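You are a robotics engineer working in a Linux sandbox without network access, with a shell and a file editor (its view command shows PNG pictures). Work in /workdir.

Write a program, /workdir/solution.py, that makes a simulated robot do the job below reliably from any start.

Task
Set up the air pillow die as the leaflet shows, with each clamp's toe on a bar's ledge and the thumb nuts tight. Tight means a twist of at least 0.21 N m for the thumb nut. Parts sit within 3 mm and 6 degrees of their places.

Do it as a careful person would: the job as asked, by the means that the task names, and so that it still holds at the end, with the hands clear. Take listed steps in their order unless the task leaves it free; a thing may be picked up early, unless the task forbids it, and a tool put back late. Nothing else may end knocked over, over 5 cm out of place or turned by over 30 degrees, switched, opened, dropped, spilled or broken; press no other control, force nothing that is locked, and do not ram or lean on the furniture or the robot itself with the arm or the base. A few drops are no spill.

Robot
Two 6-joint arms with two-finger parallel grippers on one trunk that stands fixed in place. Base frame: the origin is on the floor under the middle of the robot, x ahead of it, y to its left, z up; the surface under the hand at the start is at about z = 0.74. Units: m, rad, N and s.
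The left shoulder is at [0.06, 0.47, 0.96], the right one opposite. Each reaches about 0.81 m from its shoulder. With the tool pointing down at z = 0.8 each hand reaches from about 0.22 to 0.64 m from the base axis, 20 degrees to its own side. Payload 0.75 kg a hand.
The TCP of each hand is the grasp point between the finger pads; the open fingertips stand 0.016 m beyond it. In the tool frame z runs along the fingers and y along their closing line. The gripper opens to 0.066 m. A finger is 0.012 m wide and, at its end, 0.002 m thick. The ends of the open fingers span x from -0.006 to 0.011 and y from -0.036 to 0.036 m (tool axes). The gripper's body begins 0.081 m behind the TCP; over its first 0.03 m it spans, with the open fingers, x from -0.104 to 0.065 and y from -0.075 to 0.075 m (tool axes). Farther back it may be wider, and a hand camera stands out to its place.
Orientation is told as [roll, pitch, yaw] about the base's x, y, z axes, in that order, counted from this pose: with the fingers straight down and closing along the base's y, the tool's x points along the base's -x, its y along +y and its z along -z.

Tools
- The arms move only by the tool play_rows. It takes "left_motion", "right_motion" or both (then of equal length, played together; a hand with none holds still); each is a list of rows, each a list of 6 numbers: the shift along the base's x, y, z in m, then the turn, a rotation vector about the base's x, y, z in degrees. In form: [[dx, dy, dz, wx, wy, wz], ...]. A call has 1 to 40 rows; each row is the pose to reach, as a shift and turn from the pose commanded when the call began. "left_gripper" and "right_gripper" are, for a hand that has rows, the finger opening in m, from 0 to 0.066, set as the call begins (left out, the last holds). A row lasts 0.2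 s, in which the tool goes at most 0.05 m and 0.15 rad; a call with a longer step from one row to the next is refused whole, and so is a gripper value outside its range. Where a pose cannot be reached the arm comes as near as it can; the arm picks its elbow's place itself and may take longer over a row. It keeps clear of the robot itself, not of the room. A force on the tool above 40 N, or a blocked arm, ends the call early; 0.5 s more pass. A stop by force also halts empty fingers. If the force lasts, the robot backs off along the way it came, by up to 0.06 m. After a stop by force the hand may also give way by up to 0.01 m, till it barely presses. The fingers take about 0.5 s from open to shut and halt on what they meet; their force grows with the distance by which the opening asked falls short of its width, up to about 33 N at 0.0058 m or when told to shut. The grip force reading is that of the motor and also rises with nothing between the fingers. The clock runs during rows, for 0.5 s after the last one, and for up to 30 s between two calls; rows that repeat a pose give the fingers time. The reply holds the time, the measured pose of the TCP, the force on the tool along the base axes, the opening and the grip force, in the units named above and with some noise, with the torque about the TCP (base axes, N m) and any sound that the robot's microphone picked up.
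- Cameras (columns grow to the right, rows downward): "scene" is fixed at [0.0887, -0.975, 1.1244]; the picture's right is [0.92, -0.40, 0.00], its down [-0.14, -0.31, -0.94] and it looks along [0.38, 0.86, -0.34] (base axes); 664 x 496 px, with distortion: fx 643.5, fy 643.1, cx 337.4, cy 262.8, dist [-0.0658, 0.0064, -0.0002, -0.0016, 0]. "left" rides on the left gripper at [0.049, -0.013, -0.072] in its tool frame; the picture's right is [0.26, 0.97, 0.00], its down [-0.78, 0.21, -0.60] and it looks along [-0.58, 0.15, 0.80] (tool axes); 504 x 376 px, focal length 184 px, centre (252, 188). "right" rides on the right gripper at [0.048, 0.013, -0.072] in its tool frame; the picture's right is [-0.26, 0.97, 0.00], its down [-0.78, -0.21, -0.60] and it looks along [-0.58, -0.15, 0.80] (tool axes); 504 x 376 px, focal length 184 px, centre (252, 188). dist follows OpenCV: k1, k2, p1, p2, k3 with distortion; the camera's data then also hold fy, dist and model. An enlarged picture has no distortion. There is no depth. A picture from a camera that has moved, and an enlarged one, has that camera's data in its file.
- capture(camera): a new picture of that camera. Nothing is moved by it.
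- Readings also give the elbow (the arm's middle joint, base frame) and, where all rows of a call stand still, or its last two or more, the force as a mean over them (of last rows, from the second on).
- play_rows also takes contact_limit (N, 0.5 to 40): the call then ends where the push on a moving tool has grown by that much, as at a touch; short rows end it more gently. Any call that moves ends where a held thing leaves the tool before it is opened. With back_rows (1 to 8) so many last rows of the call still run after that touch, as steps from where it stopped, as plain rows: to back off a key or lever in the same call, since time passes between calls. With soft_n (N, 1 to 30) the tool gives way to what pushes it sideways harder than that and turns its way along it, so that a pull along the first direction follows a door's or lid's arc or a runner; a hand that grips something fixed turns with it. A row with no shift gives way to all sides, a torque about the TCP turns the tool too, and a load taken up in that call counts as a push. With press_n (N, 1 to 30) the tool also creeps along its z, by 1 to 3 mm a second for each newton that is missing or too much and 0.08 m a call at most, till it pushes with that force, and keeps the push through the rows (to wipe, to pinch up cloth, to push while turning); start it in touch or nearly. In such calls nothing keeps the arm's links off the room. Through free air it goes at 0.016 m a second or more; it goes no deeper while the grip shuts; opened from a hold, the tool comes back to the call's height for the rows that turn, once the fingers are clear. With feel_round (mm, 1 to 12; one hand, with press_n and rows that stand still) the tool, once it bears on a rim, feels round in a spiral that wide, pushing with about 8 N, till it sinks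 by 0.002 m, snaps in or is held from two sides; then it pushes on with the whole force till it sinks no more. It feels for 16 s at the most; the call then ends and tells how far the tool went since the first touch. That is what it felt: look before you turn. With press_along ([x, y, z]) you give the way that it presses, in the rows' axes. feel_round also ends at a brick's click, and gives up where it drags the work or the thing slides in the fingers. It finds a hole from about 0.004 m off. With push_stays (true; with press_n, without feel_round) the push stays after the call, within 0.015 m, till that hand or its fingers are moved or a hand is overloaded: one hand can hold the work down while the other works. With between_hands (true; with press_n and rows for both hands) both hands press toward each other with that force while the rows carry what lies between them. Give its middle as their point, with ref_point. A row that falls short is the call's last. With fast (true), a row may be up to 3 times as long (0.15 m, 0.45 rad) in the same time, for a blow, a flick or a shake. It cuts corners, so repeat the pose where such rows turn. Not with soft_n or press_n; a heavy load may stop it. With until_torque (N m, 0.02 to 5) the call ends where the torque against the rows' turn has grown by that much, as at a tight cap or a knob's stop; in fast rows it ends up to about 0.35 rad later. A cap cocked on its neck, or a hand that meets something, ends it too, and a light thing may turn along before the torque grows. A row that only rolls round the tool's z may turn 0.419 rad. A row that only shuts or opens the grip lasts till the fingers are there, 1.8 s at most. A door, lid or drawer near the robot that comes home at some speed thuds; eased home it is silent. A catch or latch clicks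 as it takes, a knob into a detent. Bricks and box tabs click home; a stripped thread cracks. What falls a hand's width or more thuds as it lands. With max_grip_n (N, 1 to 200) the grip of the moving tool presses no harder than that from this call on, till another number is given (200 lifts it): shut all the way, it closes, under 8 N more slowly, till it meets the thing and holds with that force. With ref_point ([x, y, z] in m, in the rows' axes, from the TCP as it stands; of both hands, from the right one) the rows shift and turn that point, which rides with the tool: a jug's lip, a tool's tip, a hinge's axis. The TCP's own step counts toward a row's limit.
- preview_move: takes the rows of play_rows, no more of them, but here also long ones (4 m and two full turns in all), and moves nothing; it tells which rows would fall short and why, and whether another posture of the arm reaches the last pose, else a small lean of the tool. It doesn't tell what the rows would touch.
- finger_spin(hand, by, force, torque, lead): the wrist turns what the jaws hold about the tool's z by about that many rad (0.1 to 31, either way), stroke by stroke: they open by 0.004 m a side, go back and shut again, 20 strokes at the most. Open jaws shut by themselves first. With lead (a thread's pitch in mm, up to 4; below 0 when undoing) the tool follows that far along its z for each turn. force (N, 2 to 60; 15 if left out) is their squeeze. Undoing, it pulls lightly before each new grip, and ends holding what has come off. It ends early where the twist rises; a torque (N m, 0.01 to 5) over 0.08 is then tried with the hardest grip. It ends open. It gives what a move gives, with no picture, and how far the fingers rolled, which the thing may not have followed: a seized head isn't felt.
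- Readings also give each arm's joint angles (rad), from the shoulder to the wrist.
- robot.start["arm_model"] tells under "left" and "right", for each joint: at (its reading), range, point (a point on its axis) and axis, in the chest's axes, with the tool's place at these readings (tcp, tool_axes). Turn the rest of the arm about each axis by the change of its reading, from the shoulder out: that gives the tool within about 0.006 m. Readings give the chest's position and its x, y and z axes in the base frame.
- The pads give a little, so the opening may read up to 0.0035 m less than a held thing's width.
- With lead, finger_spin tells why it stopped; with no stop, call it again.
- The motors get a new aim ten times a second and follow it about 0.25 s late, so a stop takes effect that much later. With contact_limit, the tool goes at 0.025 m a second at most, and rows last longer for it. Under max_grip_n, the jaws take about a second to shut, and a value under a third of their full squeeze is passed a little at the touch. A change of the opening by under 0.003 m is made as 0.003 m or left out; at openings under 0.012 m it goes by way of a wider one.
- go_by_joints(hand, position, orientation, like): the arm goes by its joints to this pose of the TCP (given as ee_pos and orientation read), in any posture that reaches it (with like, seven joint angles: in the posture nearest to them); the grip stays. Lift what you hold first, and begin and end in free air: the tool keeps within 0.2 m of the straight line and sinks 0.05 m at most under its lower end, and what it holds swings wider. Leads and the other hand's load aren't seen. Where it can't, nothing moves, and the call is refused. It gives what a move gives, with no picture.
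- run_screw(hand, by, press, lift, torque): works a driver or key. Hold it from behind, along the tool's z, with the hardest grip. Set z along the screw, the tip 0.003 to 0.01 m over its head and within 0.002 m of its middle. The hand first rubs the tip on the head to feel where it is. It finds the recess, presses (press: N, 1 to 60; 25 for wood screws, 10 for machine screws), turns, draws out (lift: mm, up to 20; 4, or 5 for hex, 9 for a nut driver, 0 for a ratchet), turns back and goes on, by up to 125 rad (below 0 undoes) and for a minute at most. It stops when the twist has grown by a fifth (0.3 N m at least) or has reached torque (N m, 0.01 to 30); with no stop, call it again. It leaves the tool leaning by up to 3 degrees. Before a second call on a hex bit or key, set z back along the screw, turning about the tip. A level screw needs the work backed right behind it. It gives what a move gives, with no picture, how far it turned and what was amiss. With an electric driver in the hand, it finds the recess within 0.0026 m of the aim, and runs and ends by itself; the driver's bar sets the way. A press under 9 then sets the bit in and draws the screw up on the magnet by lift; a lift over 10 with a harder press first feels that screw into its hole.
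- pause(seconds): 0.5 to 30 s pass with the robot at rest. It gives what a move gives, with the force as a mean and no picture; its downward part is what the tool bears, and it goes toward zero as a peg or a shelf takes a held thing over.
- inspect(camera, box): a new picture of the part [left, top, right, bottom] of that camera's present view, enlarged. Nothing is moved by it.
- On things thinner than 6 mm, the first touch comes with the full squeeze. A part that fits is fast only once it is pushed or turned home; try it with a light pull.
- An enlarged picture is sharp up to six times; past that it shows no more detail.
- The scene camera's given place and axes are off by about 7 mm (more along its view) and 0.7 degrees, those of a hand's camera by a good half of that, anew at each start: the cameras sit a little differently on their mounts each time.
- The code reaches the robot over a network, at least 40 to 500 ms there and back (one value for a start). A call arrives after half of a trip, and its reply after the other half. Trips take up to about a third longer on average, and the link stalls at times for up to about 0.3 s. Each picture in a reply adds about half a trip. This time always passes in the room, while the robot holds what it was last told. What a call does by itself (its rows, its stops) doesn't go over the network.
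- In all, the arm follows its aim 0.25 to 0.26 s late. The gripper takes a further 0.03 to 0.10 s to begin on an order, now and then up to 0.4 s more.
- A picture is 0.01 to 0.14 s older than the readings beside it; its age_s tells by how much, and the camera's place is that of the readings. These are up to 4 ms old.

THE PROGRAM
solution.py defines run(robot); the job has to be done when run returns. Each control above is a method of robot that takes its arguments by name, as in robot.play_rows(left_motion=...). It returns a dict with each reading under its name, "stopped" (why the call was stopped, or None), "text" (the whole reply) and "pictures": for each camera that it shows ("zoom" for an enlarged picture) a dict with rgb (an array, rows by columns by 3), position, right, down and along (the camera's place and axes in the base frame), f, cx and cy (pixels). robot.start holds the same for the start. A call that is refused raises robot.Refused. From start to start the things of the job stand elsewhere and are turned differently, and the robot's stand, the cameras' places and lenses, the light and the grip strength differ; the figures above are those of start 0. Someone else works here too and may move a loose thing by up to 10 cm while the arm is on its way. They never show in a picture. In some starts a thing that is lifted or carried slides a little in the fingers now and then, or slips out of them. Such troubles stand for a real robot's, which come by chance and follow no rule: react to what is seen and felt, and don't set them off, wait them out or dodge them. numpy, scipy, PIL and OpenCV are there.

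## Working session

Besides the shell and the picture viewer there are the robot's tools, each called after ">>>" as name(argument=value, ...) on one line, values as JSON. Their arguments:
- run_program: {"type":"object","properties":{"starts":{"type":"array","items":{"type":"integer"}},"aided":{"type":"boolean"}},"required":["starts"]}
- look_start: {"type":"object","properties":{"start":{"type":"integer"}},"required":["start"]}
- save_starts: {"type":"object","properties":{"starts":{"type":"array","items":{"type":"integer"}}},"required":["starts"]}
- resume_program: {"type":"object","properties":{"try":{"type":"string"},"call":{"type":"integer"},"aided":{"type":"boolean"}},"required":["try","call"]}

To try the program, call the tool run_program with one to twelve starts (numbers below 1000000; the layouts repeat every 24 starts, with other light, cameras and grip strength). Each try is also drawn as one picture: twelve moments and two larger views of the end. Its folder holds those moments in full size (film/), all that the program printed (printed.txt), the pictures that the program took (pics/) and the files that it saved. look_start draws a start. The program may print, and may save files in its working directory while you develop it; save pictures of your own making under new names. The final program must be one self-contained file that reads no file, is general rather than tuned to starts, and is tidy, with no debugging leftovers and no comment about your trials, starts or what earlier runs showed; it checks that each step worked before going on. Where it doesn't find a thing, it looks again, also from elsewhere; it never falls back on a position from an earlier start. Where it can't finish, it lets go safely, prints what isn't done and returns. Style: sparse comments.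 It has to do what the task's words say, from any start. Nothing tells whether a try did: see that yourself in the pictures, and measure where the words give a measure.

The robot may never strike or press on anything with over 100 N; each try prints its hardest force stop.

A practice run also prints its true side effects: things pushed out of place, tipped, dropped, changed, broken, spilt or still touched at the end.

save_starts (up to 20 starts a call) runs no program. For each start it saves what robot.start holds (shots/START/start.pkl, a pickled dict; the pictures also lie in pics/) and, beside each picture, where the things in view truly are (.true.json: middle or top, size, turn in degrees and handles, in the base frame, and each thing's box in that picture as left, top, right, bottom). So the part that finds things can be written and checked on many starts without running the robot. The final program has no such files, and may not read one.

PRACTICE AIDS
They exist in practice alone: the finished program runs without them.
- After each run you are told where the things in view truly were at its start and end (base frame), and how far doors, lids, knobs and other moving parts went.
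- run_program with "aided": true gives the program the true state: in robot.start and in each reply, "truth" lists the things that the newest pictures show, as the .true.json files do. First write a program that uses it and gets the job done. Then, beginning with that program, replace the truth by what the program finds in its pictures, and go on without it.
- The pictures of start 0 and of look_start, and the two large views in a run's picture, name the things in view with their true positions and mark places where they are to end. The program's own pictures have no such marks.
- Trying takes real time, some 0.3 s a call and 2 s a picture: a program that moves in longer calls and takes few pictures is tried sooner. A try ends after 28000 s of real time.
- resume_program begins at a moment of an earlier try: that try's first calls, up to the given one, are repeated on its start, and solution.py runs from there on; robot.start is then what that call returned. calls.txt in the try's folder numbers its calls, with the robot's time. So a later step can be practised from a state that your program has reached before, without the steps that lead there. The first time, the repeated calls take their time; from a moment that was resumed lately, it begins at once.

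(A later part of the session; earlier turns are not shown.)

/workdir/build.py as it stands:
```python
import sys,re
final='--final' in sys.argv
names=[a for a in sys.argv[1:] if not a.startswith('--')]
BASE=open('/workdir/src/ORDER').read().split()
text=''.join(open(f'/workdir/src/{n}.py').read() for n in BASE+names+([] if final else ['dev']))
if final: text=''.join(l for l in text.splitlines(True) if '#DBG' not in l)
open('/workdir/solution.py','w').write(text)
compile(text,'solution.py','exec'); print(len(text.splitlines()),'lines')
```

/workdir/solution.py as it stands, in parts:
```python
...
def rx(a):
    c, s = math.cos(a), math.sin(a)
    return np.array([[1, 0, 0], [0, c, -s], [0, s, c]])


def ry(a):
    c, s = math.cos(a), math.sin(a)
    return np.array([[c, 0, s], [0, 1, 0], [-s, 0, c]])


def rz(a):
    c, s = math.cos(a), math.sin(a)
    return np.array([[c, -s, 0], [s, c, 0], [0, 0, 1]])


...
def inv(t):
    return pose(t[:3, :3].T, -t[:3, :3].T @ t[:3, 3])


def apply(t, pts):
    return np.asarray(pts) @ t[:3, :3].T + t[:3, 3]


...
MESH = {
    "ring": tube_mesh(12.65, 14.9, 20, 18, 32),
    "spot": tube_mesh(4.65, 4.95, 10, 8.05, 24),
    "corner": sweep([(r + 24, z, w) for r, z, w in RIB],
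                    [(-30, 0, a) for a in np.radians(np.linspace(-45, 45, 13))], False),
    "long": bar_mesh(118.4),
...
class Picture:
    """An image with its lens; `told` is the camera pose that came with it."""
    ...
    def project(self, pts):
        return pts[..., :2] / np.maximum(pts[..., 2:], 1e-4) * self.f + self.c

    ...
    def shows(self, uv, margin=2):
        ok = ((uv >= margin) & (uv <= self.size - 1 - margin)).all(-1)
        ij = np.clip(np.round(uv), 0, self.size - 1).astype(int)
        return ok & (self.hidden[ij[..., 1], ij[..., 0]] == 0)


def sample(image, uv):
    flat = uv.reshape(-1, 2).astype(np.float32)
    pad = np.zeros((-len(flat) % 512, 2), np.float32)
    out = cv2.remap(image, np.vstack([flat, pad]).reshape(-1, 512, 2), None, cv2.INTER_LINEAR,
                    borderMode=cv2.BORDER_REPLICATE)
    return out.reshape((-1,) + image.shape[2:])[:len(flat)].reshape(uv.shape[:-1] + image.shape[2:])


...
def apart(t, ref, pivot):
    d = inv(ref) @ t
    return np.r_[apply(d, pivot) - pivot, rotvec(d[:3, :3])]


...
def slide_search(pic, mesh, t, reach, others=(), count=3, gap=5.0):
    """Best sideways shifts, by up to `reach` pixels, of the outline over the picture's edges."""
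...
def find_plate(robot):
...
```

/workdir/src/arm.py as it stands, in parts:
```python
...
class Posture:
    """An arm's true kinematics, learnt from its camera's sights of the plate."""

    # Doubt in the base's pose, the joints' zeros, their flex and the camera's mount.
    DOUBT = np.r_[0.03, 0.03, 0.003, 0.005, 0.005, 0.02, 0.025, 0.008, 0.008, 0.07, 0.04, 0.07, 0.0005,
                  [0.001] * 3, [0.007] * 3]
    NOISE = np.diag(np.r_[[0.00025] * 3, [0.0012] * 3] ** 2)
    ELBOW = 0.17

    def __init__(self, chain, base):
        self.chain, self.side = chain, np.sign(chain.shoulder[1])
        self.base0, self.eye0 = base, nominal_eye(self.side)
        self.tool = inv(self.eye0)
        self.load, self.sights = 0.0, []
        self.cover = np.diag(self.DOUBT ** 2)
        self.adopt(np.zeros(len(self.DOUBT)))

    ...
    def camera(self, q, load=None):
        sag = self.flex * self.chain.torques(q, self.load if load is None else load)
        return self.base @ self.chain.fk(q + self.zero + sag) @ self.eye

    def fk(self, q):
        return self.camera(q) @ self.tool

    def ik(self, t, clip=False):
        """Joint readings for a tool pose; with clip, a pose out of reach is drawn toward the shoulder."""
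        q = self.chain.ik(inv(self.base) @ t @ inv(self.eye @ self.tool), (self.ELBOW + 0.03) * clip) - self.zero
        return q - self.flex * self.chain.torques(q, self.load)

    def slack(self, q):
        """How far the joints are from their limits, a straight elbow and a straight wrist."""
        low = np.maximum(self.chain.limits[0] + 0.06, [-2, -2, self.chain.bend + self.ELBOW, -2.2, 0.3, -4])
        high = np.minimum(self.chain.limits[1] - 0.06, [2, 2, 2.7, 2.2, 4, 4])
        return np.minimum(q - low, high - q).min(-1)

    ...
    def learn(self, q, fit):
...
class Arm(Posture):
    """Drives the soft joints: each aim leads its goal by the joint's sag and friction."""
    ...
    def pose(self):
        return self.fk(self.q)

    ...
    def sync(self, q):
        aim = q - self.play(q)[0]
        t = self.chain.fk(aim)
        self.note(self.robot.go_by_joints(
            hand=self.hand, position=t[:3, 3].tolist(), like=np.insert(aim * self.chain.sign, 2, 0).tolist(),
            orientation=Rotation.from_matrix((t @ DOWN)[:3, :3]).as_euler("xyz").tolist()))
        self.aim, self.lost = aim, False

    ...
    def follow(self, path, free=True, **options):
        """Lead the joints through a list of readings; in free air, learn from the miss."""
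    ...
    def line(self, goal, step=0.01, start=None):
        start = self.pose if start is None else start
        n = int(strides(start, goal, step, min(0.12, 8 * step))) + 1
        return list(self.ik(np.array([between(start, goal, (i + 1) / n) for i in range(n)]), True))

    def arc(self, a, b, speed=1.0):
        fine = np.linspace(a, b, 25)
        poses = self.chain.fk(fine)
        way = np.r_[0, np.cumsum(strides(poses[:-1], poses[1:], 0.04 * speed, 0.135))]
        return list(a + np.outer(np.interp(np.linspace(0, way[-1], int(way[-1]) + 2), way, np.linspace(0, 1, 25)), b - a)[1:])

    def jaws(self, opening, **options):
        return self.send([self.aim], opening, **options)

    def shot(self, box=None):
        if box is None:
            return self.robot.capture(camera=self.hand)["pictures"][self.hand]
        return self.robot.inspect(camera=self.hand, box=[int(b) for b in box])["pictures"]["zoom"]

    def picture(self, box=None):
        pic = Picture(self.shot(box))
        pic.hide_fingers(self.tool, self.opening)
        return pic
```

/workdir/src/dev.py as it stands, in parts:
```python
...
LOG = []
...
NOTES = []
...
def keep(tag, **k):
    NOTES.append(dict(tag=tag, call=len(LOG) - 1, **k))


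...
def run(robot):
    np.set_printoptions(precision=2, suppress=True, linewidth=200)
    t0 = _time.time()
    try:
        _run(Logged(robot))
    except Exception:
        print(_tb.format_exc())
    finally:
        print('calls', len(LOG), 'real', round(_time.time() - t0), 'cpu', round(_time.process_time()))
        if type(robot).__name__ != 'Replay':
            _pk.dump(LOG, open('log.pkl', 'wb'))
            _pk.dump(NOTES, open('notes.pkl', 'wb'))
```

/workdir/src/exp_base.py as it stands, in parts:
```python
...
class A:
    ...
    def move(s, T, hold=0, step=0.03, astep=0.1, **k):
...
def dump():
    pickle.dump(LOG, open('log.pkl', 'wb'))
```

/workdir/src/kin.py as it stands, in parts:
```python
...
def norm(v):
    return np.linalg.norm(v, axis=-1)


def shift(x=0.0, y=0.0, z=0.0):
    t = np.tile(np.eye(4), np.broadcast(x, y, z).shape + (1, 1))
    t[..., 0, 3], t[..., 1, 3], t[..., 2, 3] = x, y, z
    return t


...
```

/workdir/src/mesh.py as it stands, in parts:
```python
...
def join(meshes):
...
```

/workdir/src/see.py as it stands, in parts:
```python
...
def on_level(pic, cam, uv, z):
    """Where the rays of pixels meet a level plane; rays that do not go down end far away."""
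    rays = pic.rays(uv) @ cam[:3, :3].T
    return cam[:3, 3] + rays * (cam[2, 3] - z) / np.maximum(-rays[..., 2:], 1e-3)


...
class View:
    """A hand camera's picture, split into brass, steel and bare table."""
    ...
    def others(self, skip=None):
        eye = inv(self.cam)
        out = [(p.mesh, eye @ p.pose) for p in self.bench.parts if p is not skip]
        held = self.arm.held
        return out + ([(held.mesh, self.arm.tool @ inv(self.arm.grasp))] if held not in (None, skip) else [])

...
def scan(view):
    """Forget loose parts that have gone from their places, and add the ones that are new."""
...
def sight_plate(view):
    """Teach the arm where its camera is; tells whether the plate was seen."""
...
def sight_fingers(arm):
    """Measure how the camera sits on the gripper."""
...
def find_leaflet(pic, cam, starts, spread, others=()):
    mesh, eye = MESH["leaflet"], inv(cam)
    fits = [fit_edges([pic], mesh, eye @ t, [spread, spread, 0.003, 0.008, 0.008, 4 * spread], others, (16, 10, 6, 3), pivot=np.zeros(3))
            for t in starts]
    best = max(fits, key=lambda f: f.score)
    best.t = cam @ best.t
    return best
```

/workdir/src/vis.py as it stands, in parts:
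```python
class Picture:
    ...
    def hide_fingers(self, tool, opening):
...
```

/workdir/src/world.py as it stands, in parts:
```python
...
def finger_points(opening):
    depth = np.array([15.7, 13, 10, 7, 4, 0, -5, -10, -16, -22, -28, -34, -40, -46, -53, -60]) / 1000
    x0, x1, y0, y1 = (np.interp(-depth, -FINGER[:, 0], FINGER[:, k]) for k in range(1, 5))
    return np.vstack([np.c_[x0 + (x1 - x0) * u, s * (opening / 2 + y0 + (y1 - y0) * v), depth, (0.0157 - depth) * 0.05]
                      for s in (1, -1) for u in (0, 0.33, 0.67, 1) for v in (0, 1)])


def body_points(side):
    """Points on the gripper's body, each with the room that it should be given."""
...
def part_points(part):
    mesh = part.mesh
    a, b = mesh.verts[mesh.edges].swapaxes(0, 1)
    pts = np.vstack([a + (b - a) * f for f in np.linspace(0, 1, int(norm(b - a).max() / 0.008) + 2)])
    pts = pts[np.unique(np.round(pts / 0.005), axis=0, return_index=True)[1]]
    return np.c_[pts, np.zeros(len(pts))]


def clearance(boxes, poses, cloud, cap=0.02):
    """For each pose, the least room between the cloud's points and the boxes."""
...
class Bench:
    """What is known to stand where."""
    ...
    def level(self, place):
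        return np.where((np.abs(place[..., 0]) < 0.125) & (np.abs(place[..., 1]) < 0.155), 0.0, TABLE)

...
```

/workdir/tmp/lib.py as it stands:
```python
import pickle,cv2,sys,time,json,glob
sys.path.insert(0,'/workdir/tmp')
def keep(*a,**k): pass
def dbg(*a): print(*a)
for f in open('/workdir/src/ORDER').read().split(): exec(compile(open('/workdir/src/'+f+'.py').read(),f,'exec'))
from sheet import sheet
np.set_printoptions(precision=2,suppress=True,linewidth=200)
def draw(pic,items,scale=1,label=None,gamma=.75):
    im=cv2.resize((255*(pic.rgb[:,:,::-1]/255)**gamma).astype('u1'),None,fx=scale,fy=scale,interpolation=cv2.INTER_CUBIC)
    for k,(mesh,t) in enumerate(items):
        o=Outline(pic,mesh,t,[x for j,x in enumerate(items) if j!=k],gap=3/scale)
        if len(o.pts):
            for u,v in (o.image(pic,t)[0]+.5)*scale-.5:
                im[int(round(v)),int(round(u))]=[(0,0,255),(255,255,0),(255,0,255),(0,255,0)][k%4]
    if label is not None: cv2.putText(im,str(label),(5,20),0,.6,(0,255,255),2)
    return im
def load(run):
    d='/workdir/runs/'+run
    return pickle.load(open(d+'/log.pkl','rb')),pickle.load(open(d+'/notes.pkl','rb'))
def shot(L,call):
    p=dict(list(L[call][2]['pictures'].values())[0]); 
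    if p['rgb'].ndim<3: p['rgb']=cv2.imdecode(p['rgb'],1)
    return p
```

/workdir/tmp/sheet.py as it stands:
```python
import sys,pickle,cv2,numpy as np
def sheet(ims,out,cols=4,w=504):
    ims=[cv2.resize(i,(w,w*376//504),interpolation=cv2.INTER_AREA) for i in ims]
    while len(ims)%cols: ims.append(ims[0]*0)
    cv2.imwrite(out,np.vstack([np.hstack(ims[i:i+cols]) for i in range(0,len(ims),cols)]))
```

```bash
cd /workdir; cat > src/move.py <<'E'


class Workplace:
    """The two arms and the bench: moving through free air, and looking."""

    def __init__(self, robot):
        scene = Picture(robot.start["pictures"]["scene"])
        plate = find_plate(scene)
        x, y, _ = (scene.told @ plate.t)[:3, 3]
        self.robot, self.bench = robot, Bench(shift(-x, -y, TABLE - 0.74))
        self.arms = [Arm(robot, hand, self.bench.base) for hand in ("left", "right")]
        self.active = None
        cam, seeds = inv(plate.t), []
        for y, yaw in itertools.product((-0.15, 0, 0.15), np.linspace(-0.2, 0.2, 5)):
            for score, t in slide_search(scene, MESH["leaflet"], plate.t @ shift(0.24, y, TABLE) @ rz(yaw), 60, count=1):
                seeds.append((score, shift(*on_level(scene, cam, scene.project(t[:3, 3]), TABLE)) @ rz(yaw)))
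        seeds.sort(key=lambda s: -s[0])
        self.bench.leaflet = find_leaflet(scene, cam, [t for _, t in seeds[:8]], 0.05).t
        self.cells = np.array([(x, y, TABLE) for x in np.arange(-0.19, 0.3, 0.04) for y in np.arange(-0.66, 0.67, 0.04)])
        self.unseen = np.ones(len(self.cells), bool)
        dbg("scene", plate.score, self.bench.base[:3, 3] * -1000, self.bench.leaflet[:3, 3] * 1000)  #DBG

    def home(self, arm):
        return arm.chain.ik(shift(0.33, 0.42 * arm.side, 1.0) @ DOWN)

    def cloud(self, arm, opening=None):
        pts = np.vstack([finger_points(arm.opening if opening is None else opening), body_points(arm.side)])
        if arm.held:
            load = part_points(arm.held)
            pts = np.vstack([pts, np.c_[apply(inv(arm.grasp), load[:, :3]), load[:, 3]]])
        return pts

    def hover(self, arm, t, least=0.0):
        """The pose above t at which the hand and its load clear all that stands on the plate."""
        cloud = self.cloud(arm)
        return shift(z=max(ABOVE - (apply(t, cloud[:, :3])[:, 2] - cloud[:, 3]).min(), least)) @ t

    def rise(self, arm, least=0.0):
        goal = self.hover(arm, arm.pose, least)
        if goal[2, 3] > arm.pose[2, 3] + 0.005:
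            first = shift(z=min(0.012, goal[2, 3] - arm.pose[2, 3])) @ arm.pose
            arm.follow(arm.line(first, 0.005) + arm.line(goal, 0.015, first))
        if arm.lost:
            arm.sync(arm.ik(shift(z=0.01) @ goal, True))

    def use(self, arm):
        if self.active not in (None, arm):
            other, self.active = self.active, None
            self.travel(other, self.home(other))
        self.active = arm

    def travel(self, arm, goal, **options):
        """Move to the given joint readings by the lowest way that is clear."""
        self.rise(arm)
        boxes, cloud, ends = self.bench.boxes(), self.cloud(arm), np.array([arm.q, goal])
        poses = arm.fk(ends)
        enough = min(0.01, clearance(boxes, poses, cloud).min() - 0.003)
        inward = (arm.shoulder - poses[:, :3, 3]) * [1, 1, 0]
        inward *= np.clip(norm(inward) - 0.33, 0, 0.3)[:, None] / norm(inward)[:, None]
        best = None
        for lift, pull in ((0, 0), (0.03, 0), (0.03, 0.2), (0.07, 0.2), (0.07, 0.5), (0.14, 0.5), (0.14, 1)):
            via = arm.ik(shift(*(inward * pull + [0, 0, lift]).T) @ poses, True)
            stops = [arm.q, *(ends + (via - arm.ik(poses, True) + PI) % (2 * PI) - PI if lift else []), goal]
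            fine = np.vstack([np.linspace(a, b, int(np.abs(b - a).sum() / 0.05) + 2) for a, b in zip(stops, stops[1:])])
            room = min(clearance(boxes, arm.fk(fine), cloud).min(), arm.slack(fine).min() + 0.06)
            if best is None or room > best[0]:
                best = room, stops
            if room > enough:
                break
        room, stops = best
        if room < enough: dbg("travel room", room * 1000, enough * 1000)  #DBG
        return arm.follow([q for a, b in zip(stops, stops[1:]) for q in arm.arc(a, b)], **options)

    def viewpoints(self, arm, point, distance, yaws=np.arange(12) * PI / 6):
        """Reachable joint readings that show a point clear of the fingers, and how slanted each view is."""
        away = math.atan2(*(point - arm.shoulder)[1::-1])
        slant, yaw = np.array(list(itertools.product(np.radians(np.arange(0, 61, 12)), yaws))).T
        tools = shift(*point) @ rz(away) @ ry(-slant) @ rz(yaw - PI / 2) @ rx(PI) @ shift(z=-distance) @ rx(-0.42) @ arm.tool
        q, cloud = arm.ik(tools), self.cloud(arm)
        good = (arm.slack(q) > 0.02) & (apply(tools, cloud[:, :3])[..., 2].min(1) > ABOVE) & (np.abs(q[:, 3]) < 1.4)
        good[good] = clearance(self.bench.boxes(), tools[good], cloud, 0.03) > 0.025
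        return q[good], slant[good]

    def look(self, arm):
        """Take a picture, and learn from it what there is to learn."""
        view = View(self.bench, arm)
        view.plate = sight_plate(view)
        if len(arm.sights) > 2:
            self.unseen &= ~self.covers(view.pic, view.cam, scan(view))
        return view

    def covers(self, pic, cam, clear):
        out = np.ones(len(self.cells), bool)
        for corner in ((-0.03, -0.03, 0), (-0.03, 0.03, 0), (0.03, -0.03, 0), (0.03, 0.03, 0), (0, 0, 0.03)):
            pts = apply(inv(cam), self.cells + corner)
            uv = pic.project(pts)
            out &= (pts[:, 2] > 0.02) & pic.shows(uv)
        uv = pic.project(apply(inv(cam), self.cells))
        return out if clear is None else out & (sample(clear.astype(np.uint8), uv.clip(-9, 999)) > 0)

    def calibrate(self, arm):
        self.use(arm)
        if not any(arm.follow([arm.q], opening=0.066) and sight_fingers(arm) or not self.travel(arm, q)
                   for q in self.viewpoints(arm, np.array([-0.1, 0.3 * arm.side, 0]), 0.25)[0][:4]):
            dbg("fingers not seen")  #DBG
        plan = [(0, 0, 0.32, 0), (-0.02, 0.03, 0.27, 1.2), (-0.02, 0.03, 0.27, -1.2), (-0.05, 0.06, 0.22, 2.2),
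                (-0.05, 0.06, 0.22, -2.2), (0.06, -0.05, 0.24, 0)]
        for k, (x, y, distance, yaw) in enumerate(plan * 3):
            if k >= len(plan) and len(arm.sights) >= 5:
                break
            q, slant = self.viewpoints(arm, np.array([x, y * arm.side, 0]), distance, yaw + np.array([0, -0.4, 0.4]))
            if len(q):
                self.travel(arm, q[0])
                view = self.look(arm)
                dbg("cal", arm.hand, view.plate, slant[0], arm.q)  #DBG
                if not view.plate and len(arm.sights) == 1:
                    arm.forget()
                if view.plate and len(arm.sights) > 2:
                    fit = find_leaflet(view.pic, view.cam, [self.bench.leaflet], 0.01, view.others())
                    dbg("leaflet", fit.score, fit.count, apart(fit.t, self.bench.leaflet) * 1000)  #DBG
                    if fit.score > 0.65 and fit.count > 40:
                        self.bench.leaflet = fit.t
        dbg("params", arm.params * 1000)  #DBG
        return len(arm.sights) >= 4

    def missing(self):
        return [k for k in COUNT if sum(p.kind == k for p in self.bench.parts) < COUNT[k]]

    def search(self, near=None, rounds=2):
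        """Look over the table, outward from a place, till every part is known."""
        for attempt in range(rounds):
            while self.missing() and self.unseen.any():
                origin = self.active.pose[:3, 3] if near is None else near
                k = min(np.flatnonzero(self.unseen), key=lambda k: norm(self.cells[k] - origin) + 2 * norm(self.cells[k]))
                self.unseen[k], cell = False, self.cells[k]
                reach = {arm: norm((cell - arm.shoulder)[:2]) for arm in self.arms}
                arm = min(self.arms, key=lambda a: reach[a] - 0.1 * (a is self.active))
                under = apply(inv(self.bench.leaflet), cell)
                if reach[arm] > 0.82 or under[0] > -0.01 and abs(under[1]) < 0.22 or self.bench.level(cell) > TABLE:
                    continue
                q, slant = self.viewpoints(arm, cell, (0.27, 0.2)[attempt % 2], (np.arange(12) + attempt / 2) * PI / 6)
                if len(q):
                    gain = [(self.unseen & self.covers(arm.frame, cam, None) & (norm(self.cells - cam[:3, 3]) < 1.6 * cam[2, 3])).sum()
                            for cam in arm.camera(q)]
                    self.use(arm)
                    self.travel(arm, q[np.argmax(np.log(np.add(gain, 3)) - 2 * slant - 0.1 * np.abs(q - arm.q).max(1))])
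                    self.look(arm)
                    dbg("search", arm.hand, cell * 1000, self.unseen.sum(), self.missing())  #DBG
            if not self.missing():
                return True
            self.unseen[:] = True
        return False

    def begin(self):
        for arm in self.arms:
            arm.sync(self.home(arm))
        return all([self.calibrate(arm) for arm in self.arms])
E
cat > src/e5.py <<'E'


def run(robot):
    w = Workplace(robot)
    w.begin()
    dbg('found', w.search(), w.arms[1].reply['time_s'])
    keep('parts', parts=[(p.kind, p.pose) for p in w.bench.parts], base=[a.base for a in w.arms])
E
python - <<'E'
s=open('/workdir/src/arm.py').read()
s=s.replace('''        self.load, self.sights = 0.0, []
        self.cover = np.diag(self.DOUBT ** 2)
''','''        self.load = 0.0
        self.forget()

    def forget(self):
        self.sights, self.cover = [], np.diag(self.DOUBT ** 2)
''').replace("0.03, 0.03, 0.003,","0.03, 0.03, 0.005,")
s=s.replace('''        pic.hide_fingers(self.tool, self.opening)
''','''        pic.hide_fingers(self.tool, self.opening)
        if box is None:
            self.frame = pic
''')
open('/workdir/src/arm.py','w').write(s)
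s=open('/workdir/src/move.py').read()
a=s.index("        if not any(arm.follow([arm.q]"); b=s.index("        plan = [(0, 0, 0.32")
s=s[:a]+'''        arm.jaws(0.066)
        for q in self.viewpoints(arm, np.array([-0.1, 0.3 * arm.side, 0]), 0.25)[0][:6]:
            if sight_fingers(arm):
                break
            self.travel(arm, q)
'''+s[b:]
open('/workdir/src/move.py','w').write(s)
E
echo "kin mesh models vis arm world see move" > src/ORDER
cat > tmp/fake.py <<'E'
"""Replay a run's log against the current solution.py (as long as calls agree)."""
import sys,pickle,cv2,numpy as np,importlib.util
class Stop(BaseException): pass
class Replay:
    class Refused(Exception): pass
    def __init__(self,run,upto=10**9,strict=False):
        self.L=pickle.load(open(f'/workdir/runs/{run}/log.pkl','rb')); self.start=self.L[0][2]; self.i=0; self.upto=upto; self.strict=strict
    def __getattr__(self,name):
        def call(**k):
            self.i+=1
            if self.i>=len(self.L) or self.i>self.upto: raise Stop('end')
            n,kk,r=self.L[self.i]
            if n!=name: raise Stop(f'diverged at {self.i}: {name} vs {n}')
            if isinstance(r,str): raise self.Refused(r)
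            r=dict(r)
            if r.get('pictures'): r['pictures']={c:{**p,'rgb':cv2.imdecode(p['rgb'],1)} for c,p in r['pictures'].items()}
            return r
        return call
def replay(run,path=None,upto=10**9,hook=None):
    spec=importlib.util.spec_from_file_location('sol',path or f'/workdir/runs/{run}/solution.py'); m=importlib.util.module_from_spec(spec); spec.loader.exec_module(m)
    if hook: hook(m)
    try: m.run(Replay(run,upto))
    except Stop as e:
        print('stopped:',e); tb=e.__traceback__; fr=[]
        while tb: fr.append(tb.tb_frame); tb=tb.tb_next
        m.FRAMES={f.f_code.co_name:f.f_locals for f in fr}
    return m
if __name__=='__main__': replay(sys.argv[1],sys.argv[2] if len(sys.argv)>2 else None)
E
python - <<'E'
s=open('/workdir/src/dev.py').read()
s=s.replace("    NOTES.append(dict(tag=tag, call=len(LOG) - 1, **k))","    NOTES.append(dict(tag=tag, call=len(LOG) - 1, **{n: dict(vars(v)) if isinstance(v, Fit) else v for n, v in k.items()}))")
open('/workdir/src/dev.py','w').write(s)
E
python build.py e5
cat > tmp/t2.py <<'E'
exec(open('/workdir/tmp/lib.py').read())
st=pickle.load(open('shots/1/start.pkl','rb'))
class R: start=st
w=Workplace(R)
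a=w.arms[1]
for x,y,d,yaw in [(0, 0, 0.32, 0), (-0.02, 0.03, 0.27, 1.2),(-0.05, 0.06, 0.22, 2.2)]:
    q,s=w.viewpoints(a,np.array([x,-y,0]),d,yaw+np.array([0,-.4,.4])); print(q[:1],s[:1]); print(a.fk(q[0])); c=apply(inv(a.camera(q[0])),[x,-y,0]); print(c[:2]/c[2]*184+[252,188])
E
python tmp/t2.py
```

```text
1230 lines
scene 0.8089825243159353 [428.57  99.84 756.  ] [ 242.76 -123.97  -14.12]
[[ 1.    0.58  1.04 -0.    1.09  2.88]] [0.21]
[[ 0.26  0.94  0.23 -0.04]
 [ 0.88 -0.33  0.35 -0.07]
 [ 0.4   0.11 -0.91  0.23]
 [ 0.    0.    0.    1.  ]]
[252.   105.83]
[[0.86 0.71 0.93 0.25 1.25 1.48]] [0.21]
[[-0.79  0.62 -0.02 -0.02]
 [ 0.57  0.74  0.35 -0.09]
 [ 0.23  0.26 -0.94  0.18]
 [ 0.    0.    0.    1.  ]]
[252.   105.83]
[[0.91 0.96 0.59 0.18 1.54 0.56]] [0.21]
[[-0.94 -0.33 -0.11 -0.03]
 [-0.35  0.92  0.16 -0.08]
 [ 0.05  0.19 -0.98  0.14]
 [ 0.    0.    0.    1.  ]]
[252.   105.83]
```

```bash
cd /workdir; sed -i 's|rz(yaw - PI / 2) @ rx(PI)|rz(yaw + PI / 2) @ rx(PI)|' src/move.py; python build.py e5; python tmp/t2.py | grep -A0 '^\[\[.*\]\] \['
```

```text
1230 lines
[[ 1.    0.47  1.26  0.    1.   -0.26]] [0.63]
--
[[ 1.13  0.86  0.64 -0.25  1.46 -1.7 ]] [0.21]
--
[[ 1.12  0.83  0.84 -0.19  1.36 -2.32]] [0.]
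```

>>> run_program(starts=[1,22,5,17])

```text
start 1: the program ran to its end; ended at 299 s after 174 calls; force stops 0; side effects: none; picture: runs/013_start1/film.png
truly, at the start (base frame, m): corner electrode middle [0.672, 0.356, 0.756], turned -139.0 degrees; corner electrode middle [0.534, 0.408, 0.756], turned 151.0 degrees; corner electrode middle [0.515, 0.523, 0.756], turned 56.0 degrees; corner electrode middle [0.612, 0.243, 0.756], turned -129.0 degrees; long bar electrode middle [0.365, 0.527, 0.756], turned 76.0 degrees; toe clamp middle [0.467, -0.201, 0.745], turned -77.0 degrees; short bar electrode middle [0.314, 0.308, 0.756], turned -118.0 degrees; toe clamp middle [0.464, -0.108, 0.745], turned 10.0 degrees; long bar electrode middle [0.247, 0.141, 0.756], turned 50.0 degrees; toe clamp middle [0.34, -0.306, 0.745], turned 74.0 degrees; short bar electrode middle [0.342, 0.407, 0.756], turned 130.0 degrees; toe clamp middle [0.259, 0.041, 0.745], turned -114.0 degrees; valve ring electrode middle [0.365, -0.132, 0.753], turned 55.0 degrees; spot electrode middle [0.246, -0.06, 0.753], turned 157.0 degrees; spot electrode middle [0.506, -0.281, 0.753], turned 47.0 degrees; thumb nut middle [0.628, -0.354, 0.747], turned -10.0 degrees
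truly, at the end (base frame, m): corner electrode middle [0.672, 0.356, 0.756], turned -139.0 degrees; corner electrode middle [0.534, 0.408, 0.756], turned 151.0 degrees; corner electrode middle [0.515, 0.523, 0.756], turned 56.0 degrees; corner electrode middle [0.612, 0.243, 0.756], turned -129.0 degrees; long bar electrode middle [0.365, 0.527, 0.756], turned 76.0 degrees; toe clamp middle [0.467, -0.201, 0.745], turned -77.0 degrees; short bar electrode middle [0.314, 0.308, 0.756], turned -118.0 degrees; toe clamp middle [0.464, -0.108, 0.745], turned 10.0 degrees; long bar electrode middle [0.247, 0.141, 0.756], turned 50.0 degrees; toe clamp middle [0.34, -0.306, 0.745], turned 74.0 degrees; short bar electrode middle [0.342, 0.407, 0.756], turned 130.0 degrees; toe clamp middle [0.259, 0.041, 0.745], turned -114.0 degrees; valve ring electrode middle [0.365, -0.132, 0.753], turned 55.0 degrees; spot electrode middle [0.246, -0.06, 0.753], turned 157.0 degrees; spot electrode middle [0.506, -0.281, 0.753], turned 47.0 degrees; thumb nut middle [0.628, -0.354, 0.747], turned -10.0 degrees
right [ 210. -660.  -16.] 0 ['long']
[95] identify None None None 1.2
[95] search right [  10. -180.  -16.] 375 ['long']
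[97] gone nut [ 207.35 -453.83   -9.07] 0.33
[97] search right [130. -60. -16.] 343 ['long', 'nut']
[100] search left [130.  20. -16.] 315 ['long', 'nut']
[102] search left [170.  60. -16.] 286 ['long', 'nut']
[104] search left [210.  20. -16.] 280 ['long', 'nut']
[106] search left [210. -60. -16.] 278 ['long', 'nut']
[110] identify None None None 1.2
[110] search right [  90. -180.  -16.] 263 ['long', 'nut']
[114] identify None None None 1.2
[115] identify None None None 1.2
[115] search left [-150.  -20.  -16.] 248 ['long', 'nut']
[117] search left [-190.  -60.  -16.] 238 ['long', 'nut']
[120] identify None None None 1.2
[120] search left [-190. -100.  -16.] 236 ['long', 'nut']
[123] identify short [-77.88 306.82  -0.19] -139.71 1.57
[124] identify short [-62.72 397.73  -0.08] 166.03 1.56
[124] search left [-110.  180.  -16.] 213 ['long', 'nut']
[126] plate? 0.61 127 [-0.54  0.42 -0.09 -2.39 -0.17  1.02]
[127] identify None None None 1.2
[127] search left [-70. 260. -16.] 190 ['long', 'nut']
[130] identify short [-105.57  207.58   -0.21] -28.19 1.54
[130] search left [-190.  220.  -16.] 187 ['long', 'nut']
[133] identify None None None 1.2
[134] identify short [-48.51 454.33   0.07] 165.92 1.38
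[135] identify None None None 1.2
[135] search left [-30. 380. -16.] 165 ['long', 'nut']
[138] identify None None None 1.2
[138] search left [170. 340. -16.] 142 ['long', 'nut']
[140] search left [290. 100. -16.] 141 ['long', 'nut']
[142] search left [ 210. -140.  -16.] 134 ['long', 'nut']
[145] search right [-190. -300.  -16.] 110 ['long', 'nut']
[147] search right [ -70. -380.  -16.] 83 ['long', 'nut']
[149] search right [ 130. -460.  -16.] 63 ['long', 'nut']
[152] identify nut [ 208.62 -453.2    -8.38] 0.0 1.66
[153] identify None None None 1.2
[153] search right [ 250. -460.  -16.] 54 ['long']
[156] identify None None None 1.2
[156] search right [ 290. -420.  -16.] 53 ['long']
[158] search right [ 290. -540.  -16.] 52 ['long']
[160] search right [-110. -540.  -16.] 41 ['long']
[162] search right [-190. -580.  -16.] 37 ['long']
[165] search left [250. 340. -16.] 30 ['long']
[167] search left [250. 420. -16.] 25 ['long']
[170] identify None None None 1.2
[170] search left [-70. 500. -16.] 13 ['long']
[172] search left [-150.  540.  -16.] 5 ['long']
[174] search left [170. 660. -16.] 0 ['long']
[174] found False 277.2
calls 175 real 185 cpu 18

start 22: the program ran to its end; ended at 235 s after 182 calls; force stops 0; side effects: none; picture: runs/013_start22/film.png
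truly, at the start (base frame, m): corner electrode middle [0.606, 0.363, 0.756], turned -77.0 degrees; corner electrode middle [0.647, 0.204, 0.756], turned 14.0 degrees; corner electrode middle [0.504, 0.143, 0.756], turned -41.0 degrees; corner electrode middle [0.504, 0.325, 0.756], turned -41.0 degrees; long bar electrode middle [0.684, 0.357, 0.756], turned 88.0 degrees; toe clamp middle [0.345, -0.089, 0.745], turned -35.0 degrees; short bar electrode middle [0.5, 0.219, 0.756], turned -32.0 degrees; toe clamp middle [0.386, -0.428, 0.745], turned -43.0 degrees; long bar electrode middle [0.395, 0.278, 0.756], turned -12.0 degrees; toe clamp middle [0.34, -0.319, 0.745], turned -22.0 degrees; short bar electrode middle [0.502, 0.428, 0.756], turned -174.0 degrees; toe clamp middle [0.405, -0.277, 0.745], turned 173.0 degrees; valve ring electrode middle [0.47, -0.309, 0.753], turned -38.0 degrees; spot electrode middle [0.634, -0.436, 0.753], turned 145.0 degrees; spot electrode middle [0.459, -0.227, 0.753], turned 126.0 degrees; thumb nut middle [0.619, -0.247, 0.747], turned 21.0 degrees
truly, at the end (base frame, m): corner electrode middle [0.606, 0.363, 0.756], turned -77.0 degrees; corner electrode middle [0.647, 0.204, 0.756], turned 14.0 degrees; corner electrode middle [0.504, 0.143, 0.756], turned -41.0 degrees; corner electrode middle [0.504, 0.325, 0.756], turned -41.0 degrees; long bar electrode middle [0.684, 0.357, 0.756], turned 88.0 degrees; toe clamp middle [0.345, -0.089, 0.745], turned -35.0 degrees; short bar electrode middle [0.5, 0.219, 0.756], turned -32.0 degrees; toe clamp middle [0.386, -0.428, 0.745], turned -43.0 degrees; long bar electrode middle [0.395, 0.278, 0.756], turned -12.0 degrees; toe clamp middle [0.34, -0.319, 0.745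], turned -22.0 degrees; short bar electrode middle [0.502, 0.428, 0.756], turned -174.0 degrees; toe clamp middle [0.405, -0.277, 0.745], turned 173.0 degrees; valve ring electrode middle [0.47, -0.309, 0.753], turned -38.0 degrees; spot electrode middle [0.634, -0.436, 0.753], turned 145.0 degrees; spot electrode middle [0.459, -0.227, 0.753], turned 126.0 degrees; thumb nut middle [0.619, -0.247, 0.747], turned 21.0 degrees
ht [-110. -660.  -16.] 0 ['spot', 'long', 'clamp']
[109] identify spot [ -61.22 -177.02   -3.2 ] -0.0 1.51
[110] identify clamp [-114.96 -226.65  -10.45] -97.2 1.52
[111] identify None None None 1.2
[111] search right [ -30. -180.  -16.] 385 ['long']
[113] gone clamp [-181.01 -268.4   -11.26] 0.34
[114] identify None None None 1.2
[114] search right [130. -60. -16.] 357 ['long', 'clamp']
[117] identify None None None 1.2
[118] identify None None None 1.2
[118] search right [170.  20. -16.] 340 ['long', 'clamp']
[120] search right [-150.  -20.  -16.] 323 ['long', 'clamp']
[122] search right [-190.   20.  -16.] 316 ['long', 'clamp']
[126] identify long [-124.8   329.04   -0.19] 78.22 1.71
[126] search left [-70. 180. -16.] 285 ['long', 'clamp']
[129] identify None None None 1.2
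[129] search left [ 10. 180. -16.] 264 ['long', 'clamp']
[132] identify short [164.49 377.65  -1.46] 178.41 1.67
[132] search left [-70. 260. -16.] 251 ['long', 'clamp']
[135] identify None None None 1.2
[136] identify None None None 1.2
[136] search left [-70. 340. -16.] 228 ['long', 'clamp']
[140] identify clamp [-180.33 -268.58  -10.93] 67.91 1.6
[140] search right [-190. -140.  -16.] 204 ['long']
[143] identify None None None 1.2
[143] search right [  10. -260.  -16.] 176 ['long']
[145] search right [  90. -260.  -16.] 163 ['long']
[147] search right [ 170. -300.  -16.] 149 ['long']
[150] identify None None None 1.2
[150] search right [ 250. -300.  -16.] 123 ['long']
[152] gone nut [  -0.12 -355.96   -8.76] 0.0
[152] search right [ 210. -380.  -16.] 108 ['long', 'nut']
[154] search right [-110. -460.  -16.] 84 ['long', 'nut']
[156] search right [-190. -500.  -16.] 75 ['long', 'nut']
[159] identify None None None 1.2
[159] search right [  10. -580.  -16.] 69 ['long', 'nut']
[162] search left [250. 220. -16.] 54 ['long', 'nut']
[165] identify None None None 1.2
[165] search left [290. 260. -16.] 52 ['long', 'nut']
[168] identify None None None 1.2
[168] search left [290. 340. -16.] 36 ['long', 'nut']
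[171] identify None None None 1.2
[172] identify short [-19.4  478.46  -0.24] -84.09 1.71
[172] search left [130. 500. -16.] 23 ['long', 'nut']
[174] search left [ 50. 540. -16.] 14 ['long', 'nut']
[176] search left [-190.  460.  -16.] 8 ['long', 'nut']
[178] search left [-70. 660. -16.] 6 ['long', 'nut']
[181] identify long [163.82 406.2   -0.73] 178.27 1.51
[182] identify None None None 1.2
[182] search left [170. 620. -16.] 0 ['nut']
[182] found False 209.3
calls 183 real 160 cpu 19

start 5: the program ran to its end; ended at 275 s after 204 calls; force stops 0; side effects: none; picture: runs/013_start5/film.png
truly, at the start (base frame, m): corner electrode middle [0.52, 0.468, 0.756], turned 87.0 degrees; corner electrode middle [0.69, 0.098, 0.756], turned -96.0 degrees; corner electrode middle [0.617, 0.266, 0.756], turned -100.0 degrees; corner electrode middle [0.703, 0.2, 0.756], turned 108.0 degrees; long bar electrode middle [0.366, 0.238, 0.756], turned 94.0 degrees; toe clamp middle [0.74, -0.362, 0.745], turned -18.0 degrees; short bar electrode middle [0.588, 0.341, 0.756], turned -97.0 degrees; toe clamp middle [0.593, -0.334, 0.745], turned -14.0 degrees; long bar electrode middle [0.707, 0.378, 0.756], turned -96.0 degrees; toe clamp middle [0.372, 0.009, 0.745], turned 162.0 degrees; short bar electrode middle [0.349, 0.075, 0.756], turned -28.0 degrees; toe clamp middle [0.425, -0.157, 0.745], turned -157.0 degrees; valve ring electrode middle [0.368, -0.368, 0.753], turned 135.0 degrees; spot electrode middle [0.362, -0.14, 0.753], turned -9.0 degrees; spot electrode middle [0.368, -0.094, 0.753], turned -81.0 degrees; thumb nut middle [0.664, -0.135, 0.747], turned -118.0 degrees
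truly, at the end (base frame, m): corner electrode middle [0.52, 0.468, 0.756], turned 87.0 degrees; corner electrode middle [0.617, 0.266, 0.756], turned -100.0 degrees; long bar electrode middle [0.366, 0.238, 0.756], turned 94.0 degrees; toe clamp middle [0.74, -0.362, 0.745], turned -18.0 degrees; short bar electrode middle [0.588, 0.341, 0.756], turned -97.0 degrees; toe clamp middle [0.593, -0.334, 0.745], turned -14.0 degrees; toe clamp middle [0.372, 0.009, 0.745], turned 162.0 degrees; short bar electrode middle [0.349, 0.075, 0.756], turned -28.0 degrees; toe clamp middle [0.425, -0.157, 0.745], turned -157.0 degrees; valve ring electrode middle [0.368, -0.368, 0.753], turned 135.0 degrees; spot electrode middle [0.362, -0.14, 0.753], turned -9.0 degrees; spot electrode middle [0.368, -0.094, 0.753], turned -81.0 degrees; thumb nut middle [0.664, -0.135, 0.747], turned -118.0 degrees; thumb nut middle [0.601, -0.186, 0.747], turned -129.0 degrees; thumb nut middle [0.615, -0.273, 0.747], turned -68.0 degrees
fy None None None 1.2
[124] identify None None None 1.2
[124] search left [-150. -100.  -16.] 292 ['long', 'nut']
[127] gone spot [-151.95 -143.93   -3.38] 0.32
[128] identify None None None 1.2
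[129] identify nut [  81.14 -235.05   -8.6 ] -0.0 1.45
[129] search right [ -70. -180.  -16.] 262 ['spot', 'long']
[132] identify spot [-153.13 -143.31   -4.37] -0.0 1.72
[133] identify None None None 1.2
[134] identify None None None 1.2
[135] identify None None None 1.2
[135] search right [ -30. -180.  -16.] 241 ['long']
[138] identify None None None 1.2
[138] search right [ 170. -180.  -16.] 231 ['long']
[141] search right [210. -60. -16.] 226 ['long']
[145] plate? 0.62 170 [ 1.08  0.23 -0.03 -1.5   6.37  0.56]
[146] identify None None None 1.2
[146] search right [ 210. -140.  -16.] 217 ['long']
[150] identify short [184.61 299.19   0.13] -6.15 1.29
[150] search left [210. 100. -16.] 199 ['long']
[153] identify short [ 67.8  292.01   0.24] -7.02 1.73
[153] search left [170. 140. -16.] 190 ['long']
[156] identify None None None 1.2
[156] search left [-110.  300.  -16.] 150 ['long']
[159] identify None None None 1.2
[160] identify None None None 1.2
[160] search left [-150.  340.  -16.] 138 ['long']
[162] search left [ 50. 500. -16.] 107 ['long']
[164] search left [170. 460. -16.] 94 ['long']
[167] identify short [185.16 313.51   0.33] -6.1 1.3
[168] identify None None None 1.2
[168] search left [250. 420. -16.] 91 ['long']
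[171] identify None None None 1.2
[172] identify None None None 1.2
[172] search left [290. 380. -16.] 90 ['long']
[175] search right [ 290. -220.  -16.] 87 ['long']
[179] identify None None None 1.2
[179] search right [ 250. -300.  -16.] 70 ['long']
[182] identify None None None 1.2
[182] search right [ 130. -420.  -16.] 47 ['long']
[185] identify None None None 1.2
[185] search right [-190. -260.  -16.] 34 ['long']
[187] gone nut [  95.49 -323.57   -8.86] 0.33
[188] identify None None None 1.2
[189] identify None None None 1.2
[189] search right [ -70. -500.  -16.] 17 ['long', 'nut']
[192] identify None None None 1.2
[193] identify None None None 1.2
[193] search right [  10. -500.  -16.] 8 ['long', 'nut']
[196] identify None None None 1.2
[196] search right [ 290. -420.  -16.] 6 ['long', 'nut']
[198] search right [-190. -580.  -16.] 5 ['long', 'nut']
[201] identify None None None 1.2
[201] search right [ 290. -660.  -16.] 4 ['long', 'nut']
[204] search left [-70. 660. -16.] 0 ['long', 'nut']
[204] found False 272.1
calls 205 real 189 cpu 23

start 17: the program ran to its end; ended at 111 s after 85 calls; force stops 0; side effects: none; picture: runs/013_start17/film.png
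truly, at the start (base frame, m): corner electrode middle [0.594, 0.331, 0.756], turned -65.0 degrees; corner electrode middle [0.553, 0.414, 0.756], turned 111.0 degrees; corner electrode middle [0.685, 0.259, 0.756], turned 166.0 degrees; corner electrode middle [0.737, 0.341, 0.756], turned 94.0 degrees; long bar electrode middle [0.44, 0.262, 0.756], turned -45.0 degrees; toe clamp middle [0.395, -0.055, 0.745], turned -18.0 degrees; short bar electrode middle [0.42, 0.138, 0.756], turned 31.0 degrees; toe clamp middle [0.547, -0.438, 0.745], turned -40.0 degrees; long bar electrode middle [0.575, 0.209, 0.756], turned -10.0 degrees; toe clamp middle [0.469, -0.339, 0.745], turned -101.0 degrees; short bar electrode middle [0.501, 0.144, 0.756], turned -59.0 degrees; toe clamp middle [0.615, -0.509, 0.745], turned 86.0 degrees; valve ring electrode middle [0.4, -0.436, 0.753], turned 115.0 degrees; spot electrode middle [0.567, -0.254, 0.753], turned -66.0 degrees; spot electrode middle [0.402, -0.225, 0.753], turned 137.0 degrees; thumb nut middle [0.741, -0.461, 0.747], turned 145.0 degrees
truly, at the end (base frame, m): corner electrode middle [0.594, 0.331, 0.756], turned -65.0 degrees; corner electrode middle [0.553, 0.414, 0.756], turned 111.0 degrees; corner electrode middle [0.685, 0.259, 0.756], turned 166.0 degrees; corner electrode middle [0.737, 0.341, 0.756], turned 94.0 degrees; long bar electrode middle [0.44, 0.262, 0.756], turned -45.0 degrees; toe clamp middle [0.395, -0.055, 0.745], turned -18.0 degrees; short bar electrode middle [0.42, 0.138, 0.756], turned 31.0 degrees; toe clamp middle [0.547, -0.438, 0.745], turned -40.0 degrees; long bar electrode middle [0.575, 0.209, 0.756], turned -10.0 degrees; toe clamp middle [0.469, -0.339, 0.745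], turned -101.0 degrees; short bar electrode middle [0.501, 0.144, 0.756], turned -59.0 degrees; toe clamp middle [0.615, -0.509, 0.745], turned 86.0 degrees; valve ring electrode middle [0.4, -0.436, 0.753], turned 115.0 degrees; spot electrode middle [0.567, -0.254, 0.753], turned -66.0 degrees; spot electrode middle [0.402, -0.225, 0.753], turned 137.0 degrees; thumb nut middle [0.741, -0.461, 0.747], turned 145.0 degrees
  0.95  0.61]
[30] leaflet 0.55 152 [ 13.74   5.22   2.83   5.24  -0.53 -84.71]
[30] params [ -5.37   8.2   -0.55   0.43  -0.23  -3.17  -7.05   1.12  -0.22  43.3   -5.67 -84.07   0.13  -0.16   0.16   0.14   3.12  -1.12  -1.33]
[34] fingers right 0.94 [-0.97  0.39 -4.29  0.7  -5.2  -2.92]
[36] cal right True 0.42 [0.65 0.85 0.47 0.09 1.6  0.08]
[38] cal right True 0.21 [ 0.83  0.98  0.4  -0.29  1.65 -1.31]
[41] identify None None None 1.2
[42] identify None None None 1.2
[43] identify nut [  96.53 -242.99   -8.92] 0.0 1.4
[44] identify None None None 1.2
[44] cal right True 0.21 [0.55 0.75 0.84 0.18 1.36 1.18]
[44] leaflet 0.96 65 [ 2.75 -1.21 -2.51 -2.43  0.04  1.34]
[47] identify nut [ -67.04 -220.94   -8.74] 0.0 1.61
[48] identify clamp [-101.95 -288.75  -10.68] -11.7 1.37
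[49] identify None None None 1.2
[49] cal right True 0.0 [ 0.81  0.74  1.   -0.26  1.3  -2.25]
[49] leaflet 0.0 0 [-0. -0.  0.  0.  0. -0.]
[52] identify clamp [ -22.79 -389.02  -10.91] 49.69 1.37
[52] cal right True 0.0 [0.58 0.75 0.98 0.11 1.3  1.84]
[52] leaflet 0.44 38 [ 8.01 -0.07  0.85 -1.   -0.   21.24]
[55] identify None None None 1.2
[56] identify None None None 1.2
[56] cal right True 0.63 [0.67 1.02 0.48 0.04 1.2  0.1 ]
[56] leaflet 0.87 96 [ -0.79   0.39   1.7    3.65 -10.26  -1.28]
[56] params [  1.68  12.62   2.08   4.27   3.05  -7.85 -13.25  -2.54  -2.37  69.3   10.73 -59.93   0.    -0.02   0.4    0.41   8.05  -0.36  -0.94]
[60] identify short [-151.43  188.64   -0.34] 120.87 1.61
[61] identify corner [114.64 310.01  -0.12] -148.81 1.79
[62] identify corner [166.   390.87  -0.03] 139.44 1.73
[63] identify corner [-17.84 465.2    0.53] 156.16 1.63
[63] search left [ 90. 180. -16.] 203 ['ring', 'clamp', 'nut']
[66] identify None None None 1.2
[66] search left [-150.  140.  -16.] 184 ['ring', 'clamp', 'nut']
[69] identify None None None 1.2
[69] search left [ 10. 300. -16.] 154 ['ring', 'clamp', 'nut']
[71] search left [-70. 420. -16.] 127 ['ring', 'clamp', 'nut']
[73] search left [210. 380. -16.] 108 ['ring', 'clamp', 'nut']
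[77] identify ring [-170.17 -386.2    -3.07] -0.0 1.59
[78] identify None None None 1.2
[79] identify clamp [  44.55 -459.26  -11.42] 175.9 1.46
[79] search right [-190. -300.  -16.] 57 ['nut']
[82] identify None None None 1.2
[83] identify nut [  72.63 -390.66   -8.99] -0.0 1.6
[84] identify nut [ 171.71 -410.36   -9.01] -0.0 1.56
[85] identify None None None 1.2
[85] search right [ -30. -420.  -16.] 18 []
[85] found True 110.1
calls 86 real 78 cpu 9
```

```bash
cd /workdir; python - <<'E'
s=open('/workdir/src/dev.py').read()
a=s.index("def dbg("); b=s.index("def keep(")
s=s[:a]+'''TEXT = []


def dbg(*a):
    TEXT.append(' '.join(['[%d]' % (len(LOG) - 1)] + [str(np.round(x, 2)) if isinstance(x, (np.ndarray, float)) else str(x) for x in a]))


'''+s[b:]
s=s.replace("        print(_tb.format_exc())","        print(_tb.format_exc()[-900:]); dbg(_tb.format_exc())")
s=s.replace("            _pk.dump(LOG, open","            open('dbg.txt', 'w').write('\\n'.join(TEXT) + '\\n')\n            _pk.dump(LOG, open")
open('/workdir/src/dev.py','w').write(s)
E
cat > tmp/t.py <<'E'
exec(open('/workdir/tmp/lib.py').read())
import re,subprocess
ims=[]
for r in ('013_start1','013_start5','013_start22'):
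    L,N=load(r)
    calls=[i for i,c in enumerate(L) if c[0]=='inspect' and i>10]
    G={}
    for n in N:
        if n['tag']=='guess': G.setdefault(n['call'],[]).append(n)
    for c in calls:
        if L[c][1]['box']==[168,100,336,226]: continue
        g=G.get(c,[]); pic=Picture(shot(L,c))
        if g:
            b=max(g,key=lambda n:n['worth'])
            if b['worth']>1.5 and b['whole']>.7 and b['kind']!='short': continue
            ims.append(draw(pic,[(MESH[b['kind']],inv(b['cam'])@b['t'])],1,'%d %s %.2f %.2f %.2f'%(c,b['kind'],b['score'],b['worth'],b['whole'])))
        else: ims.append(draw(pic,[],1,'%d none'%c))
print(len(ims)); sheet(ims[:42],'tmp/a.png',cols=7,w=290)
E
python tmp/t.py
```

```text
149
```

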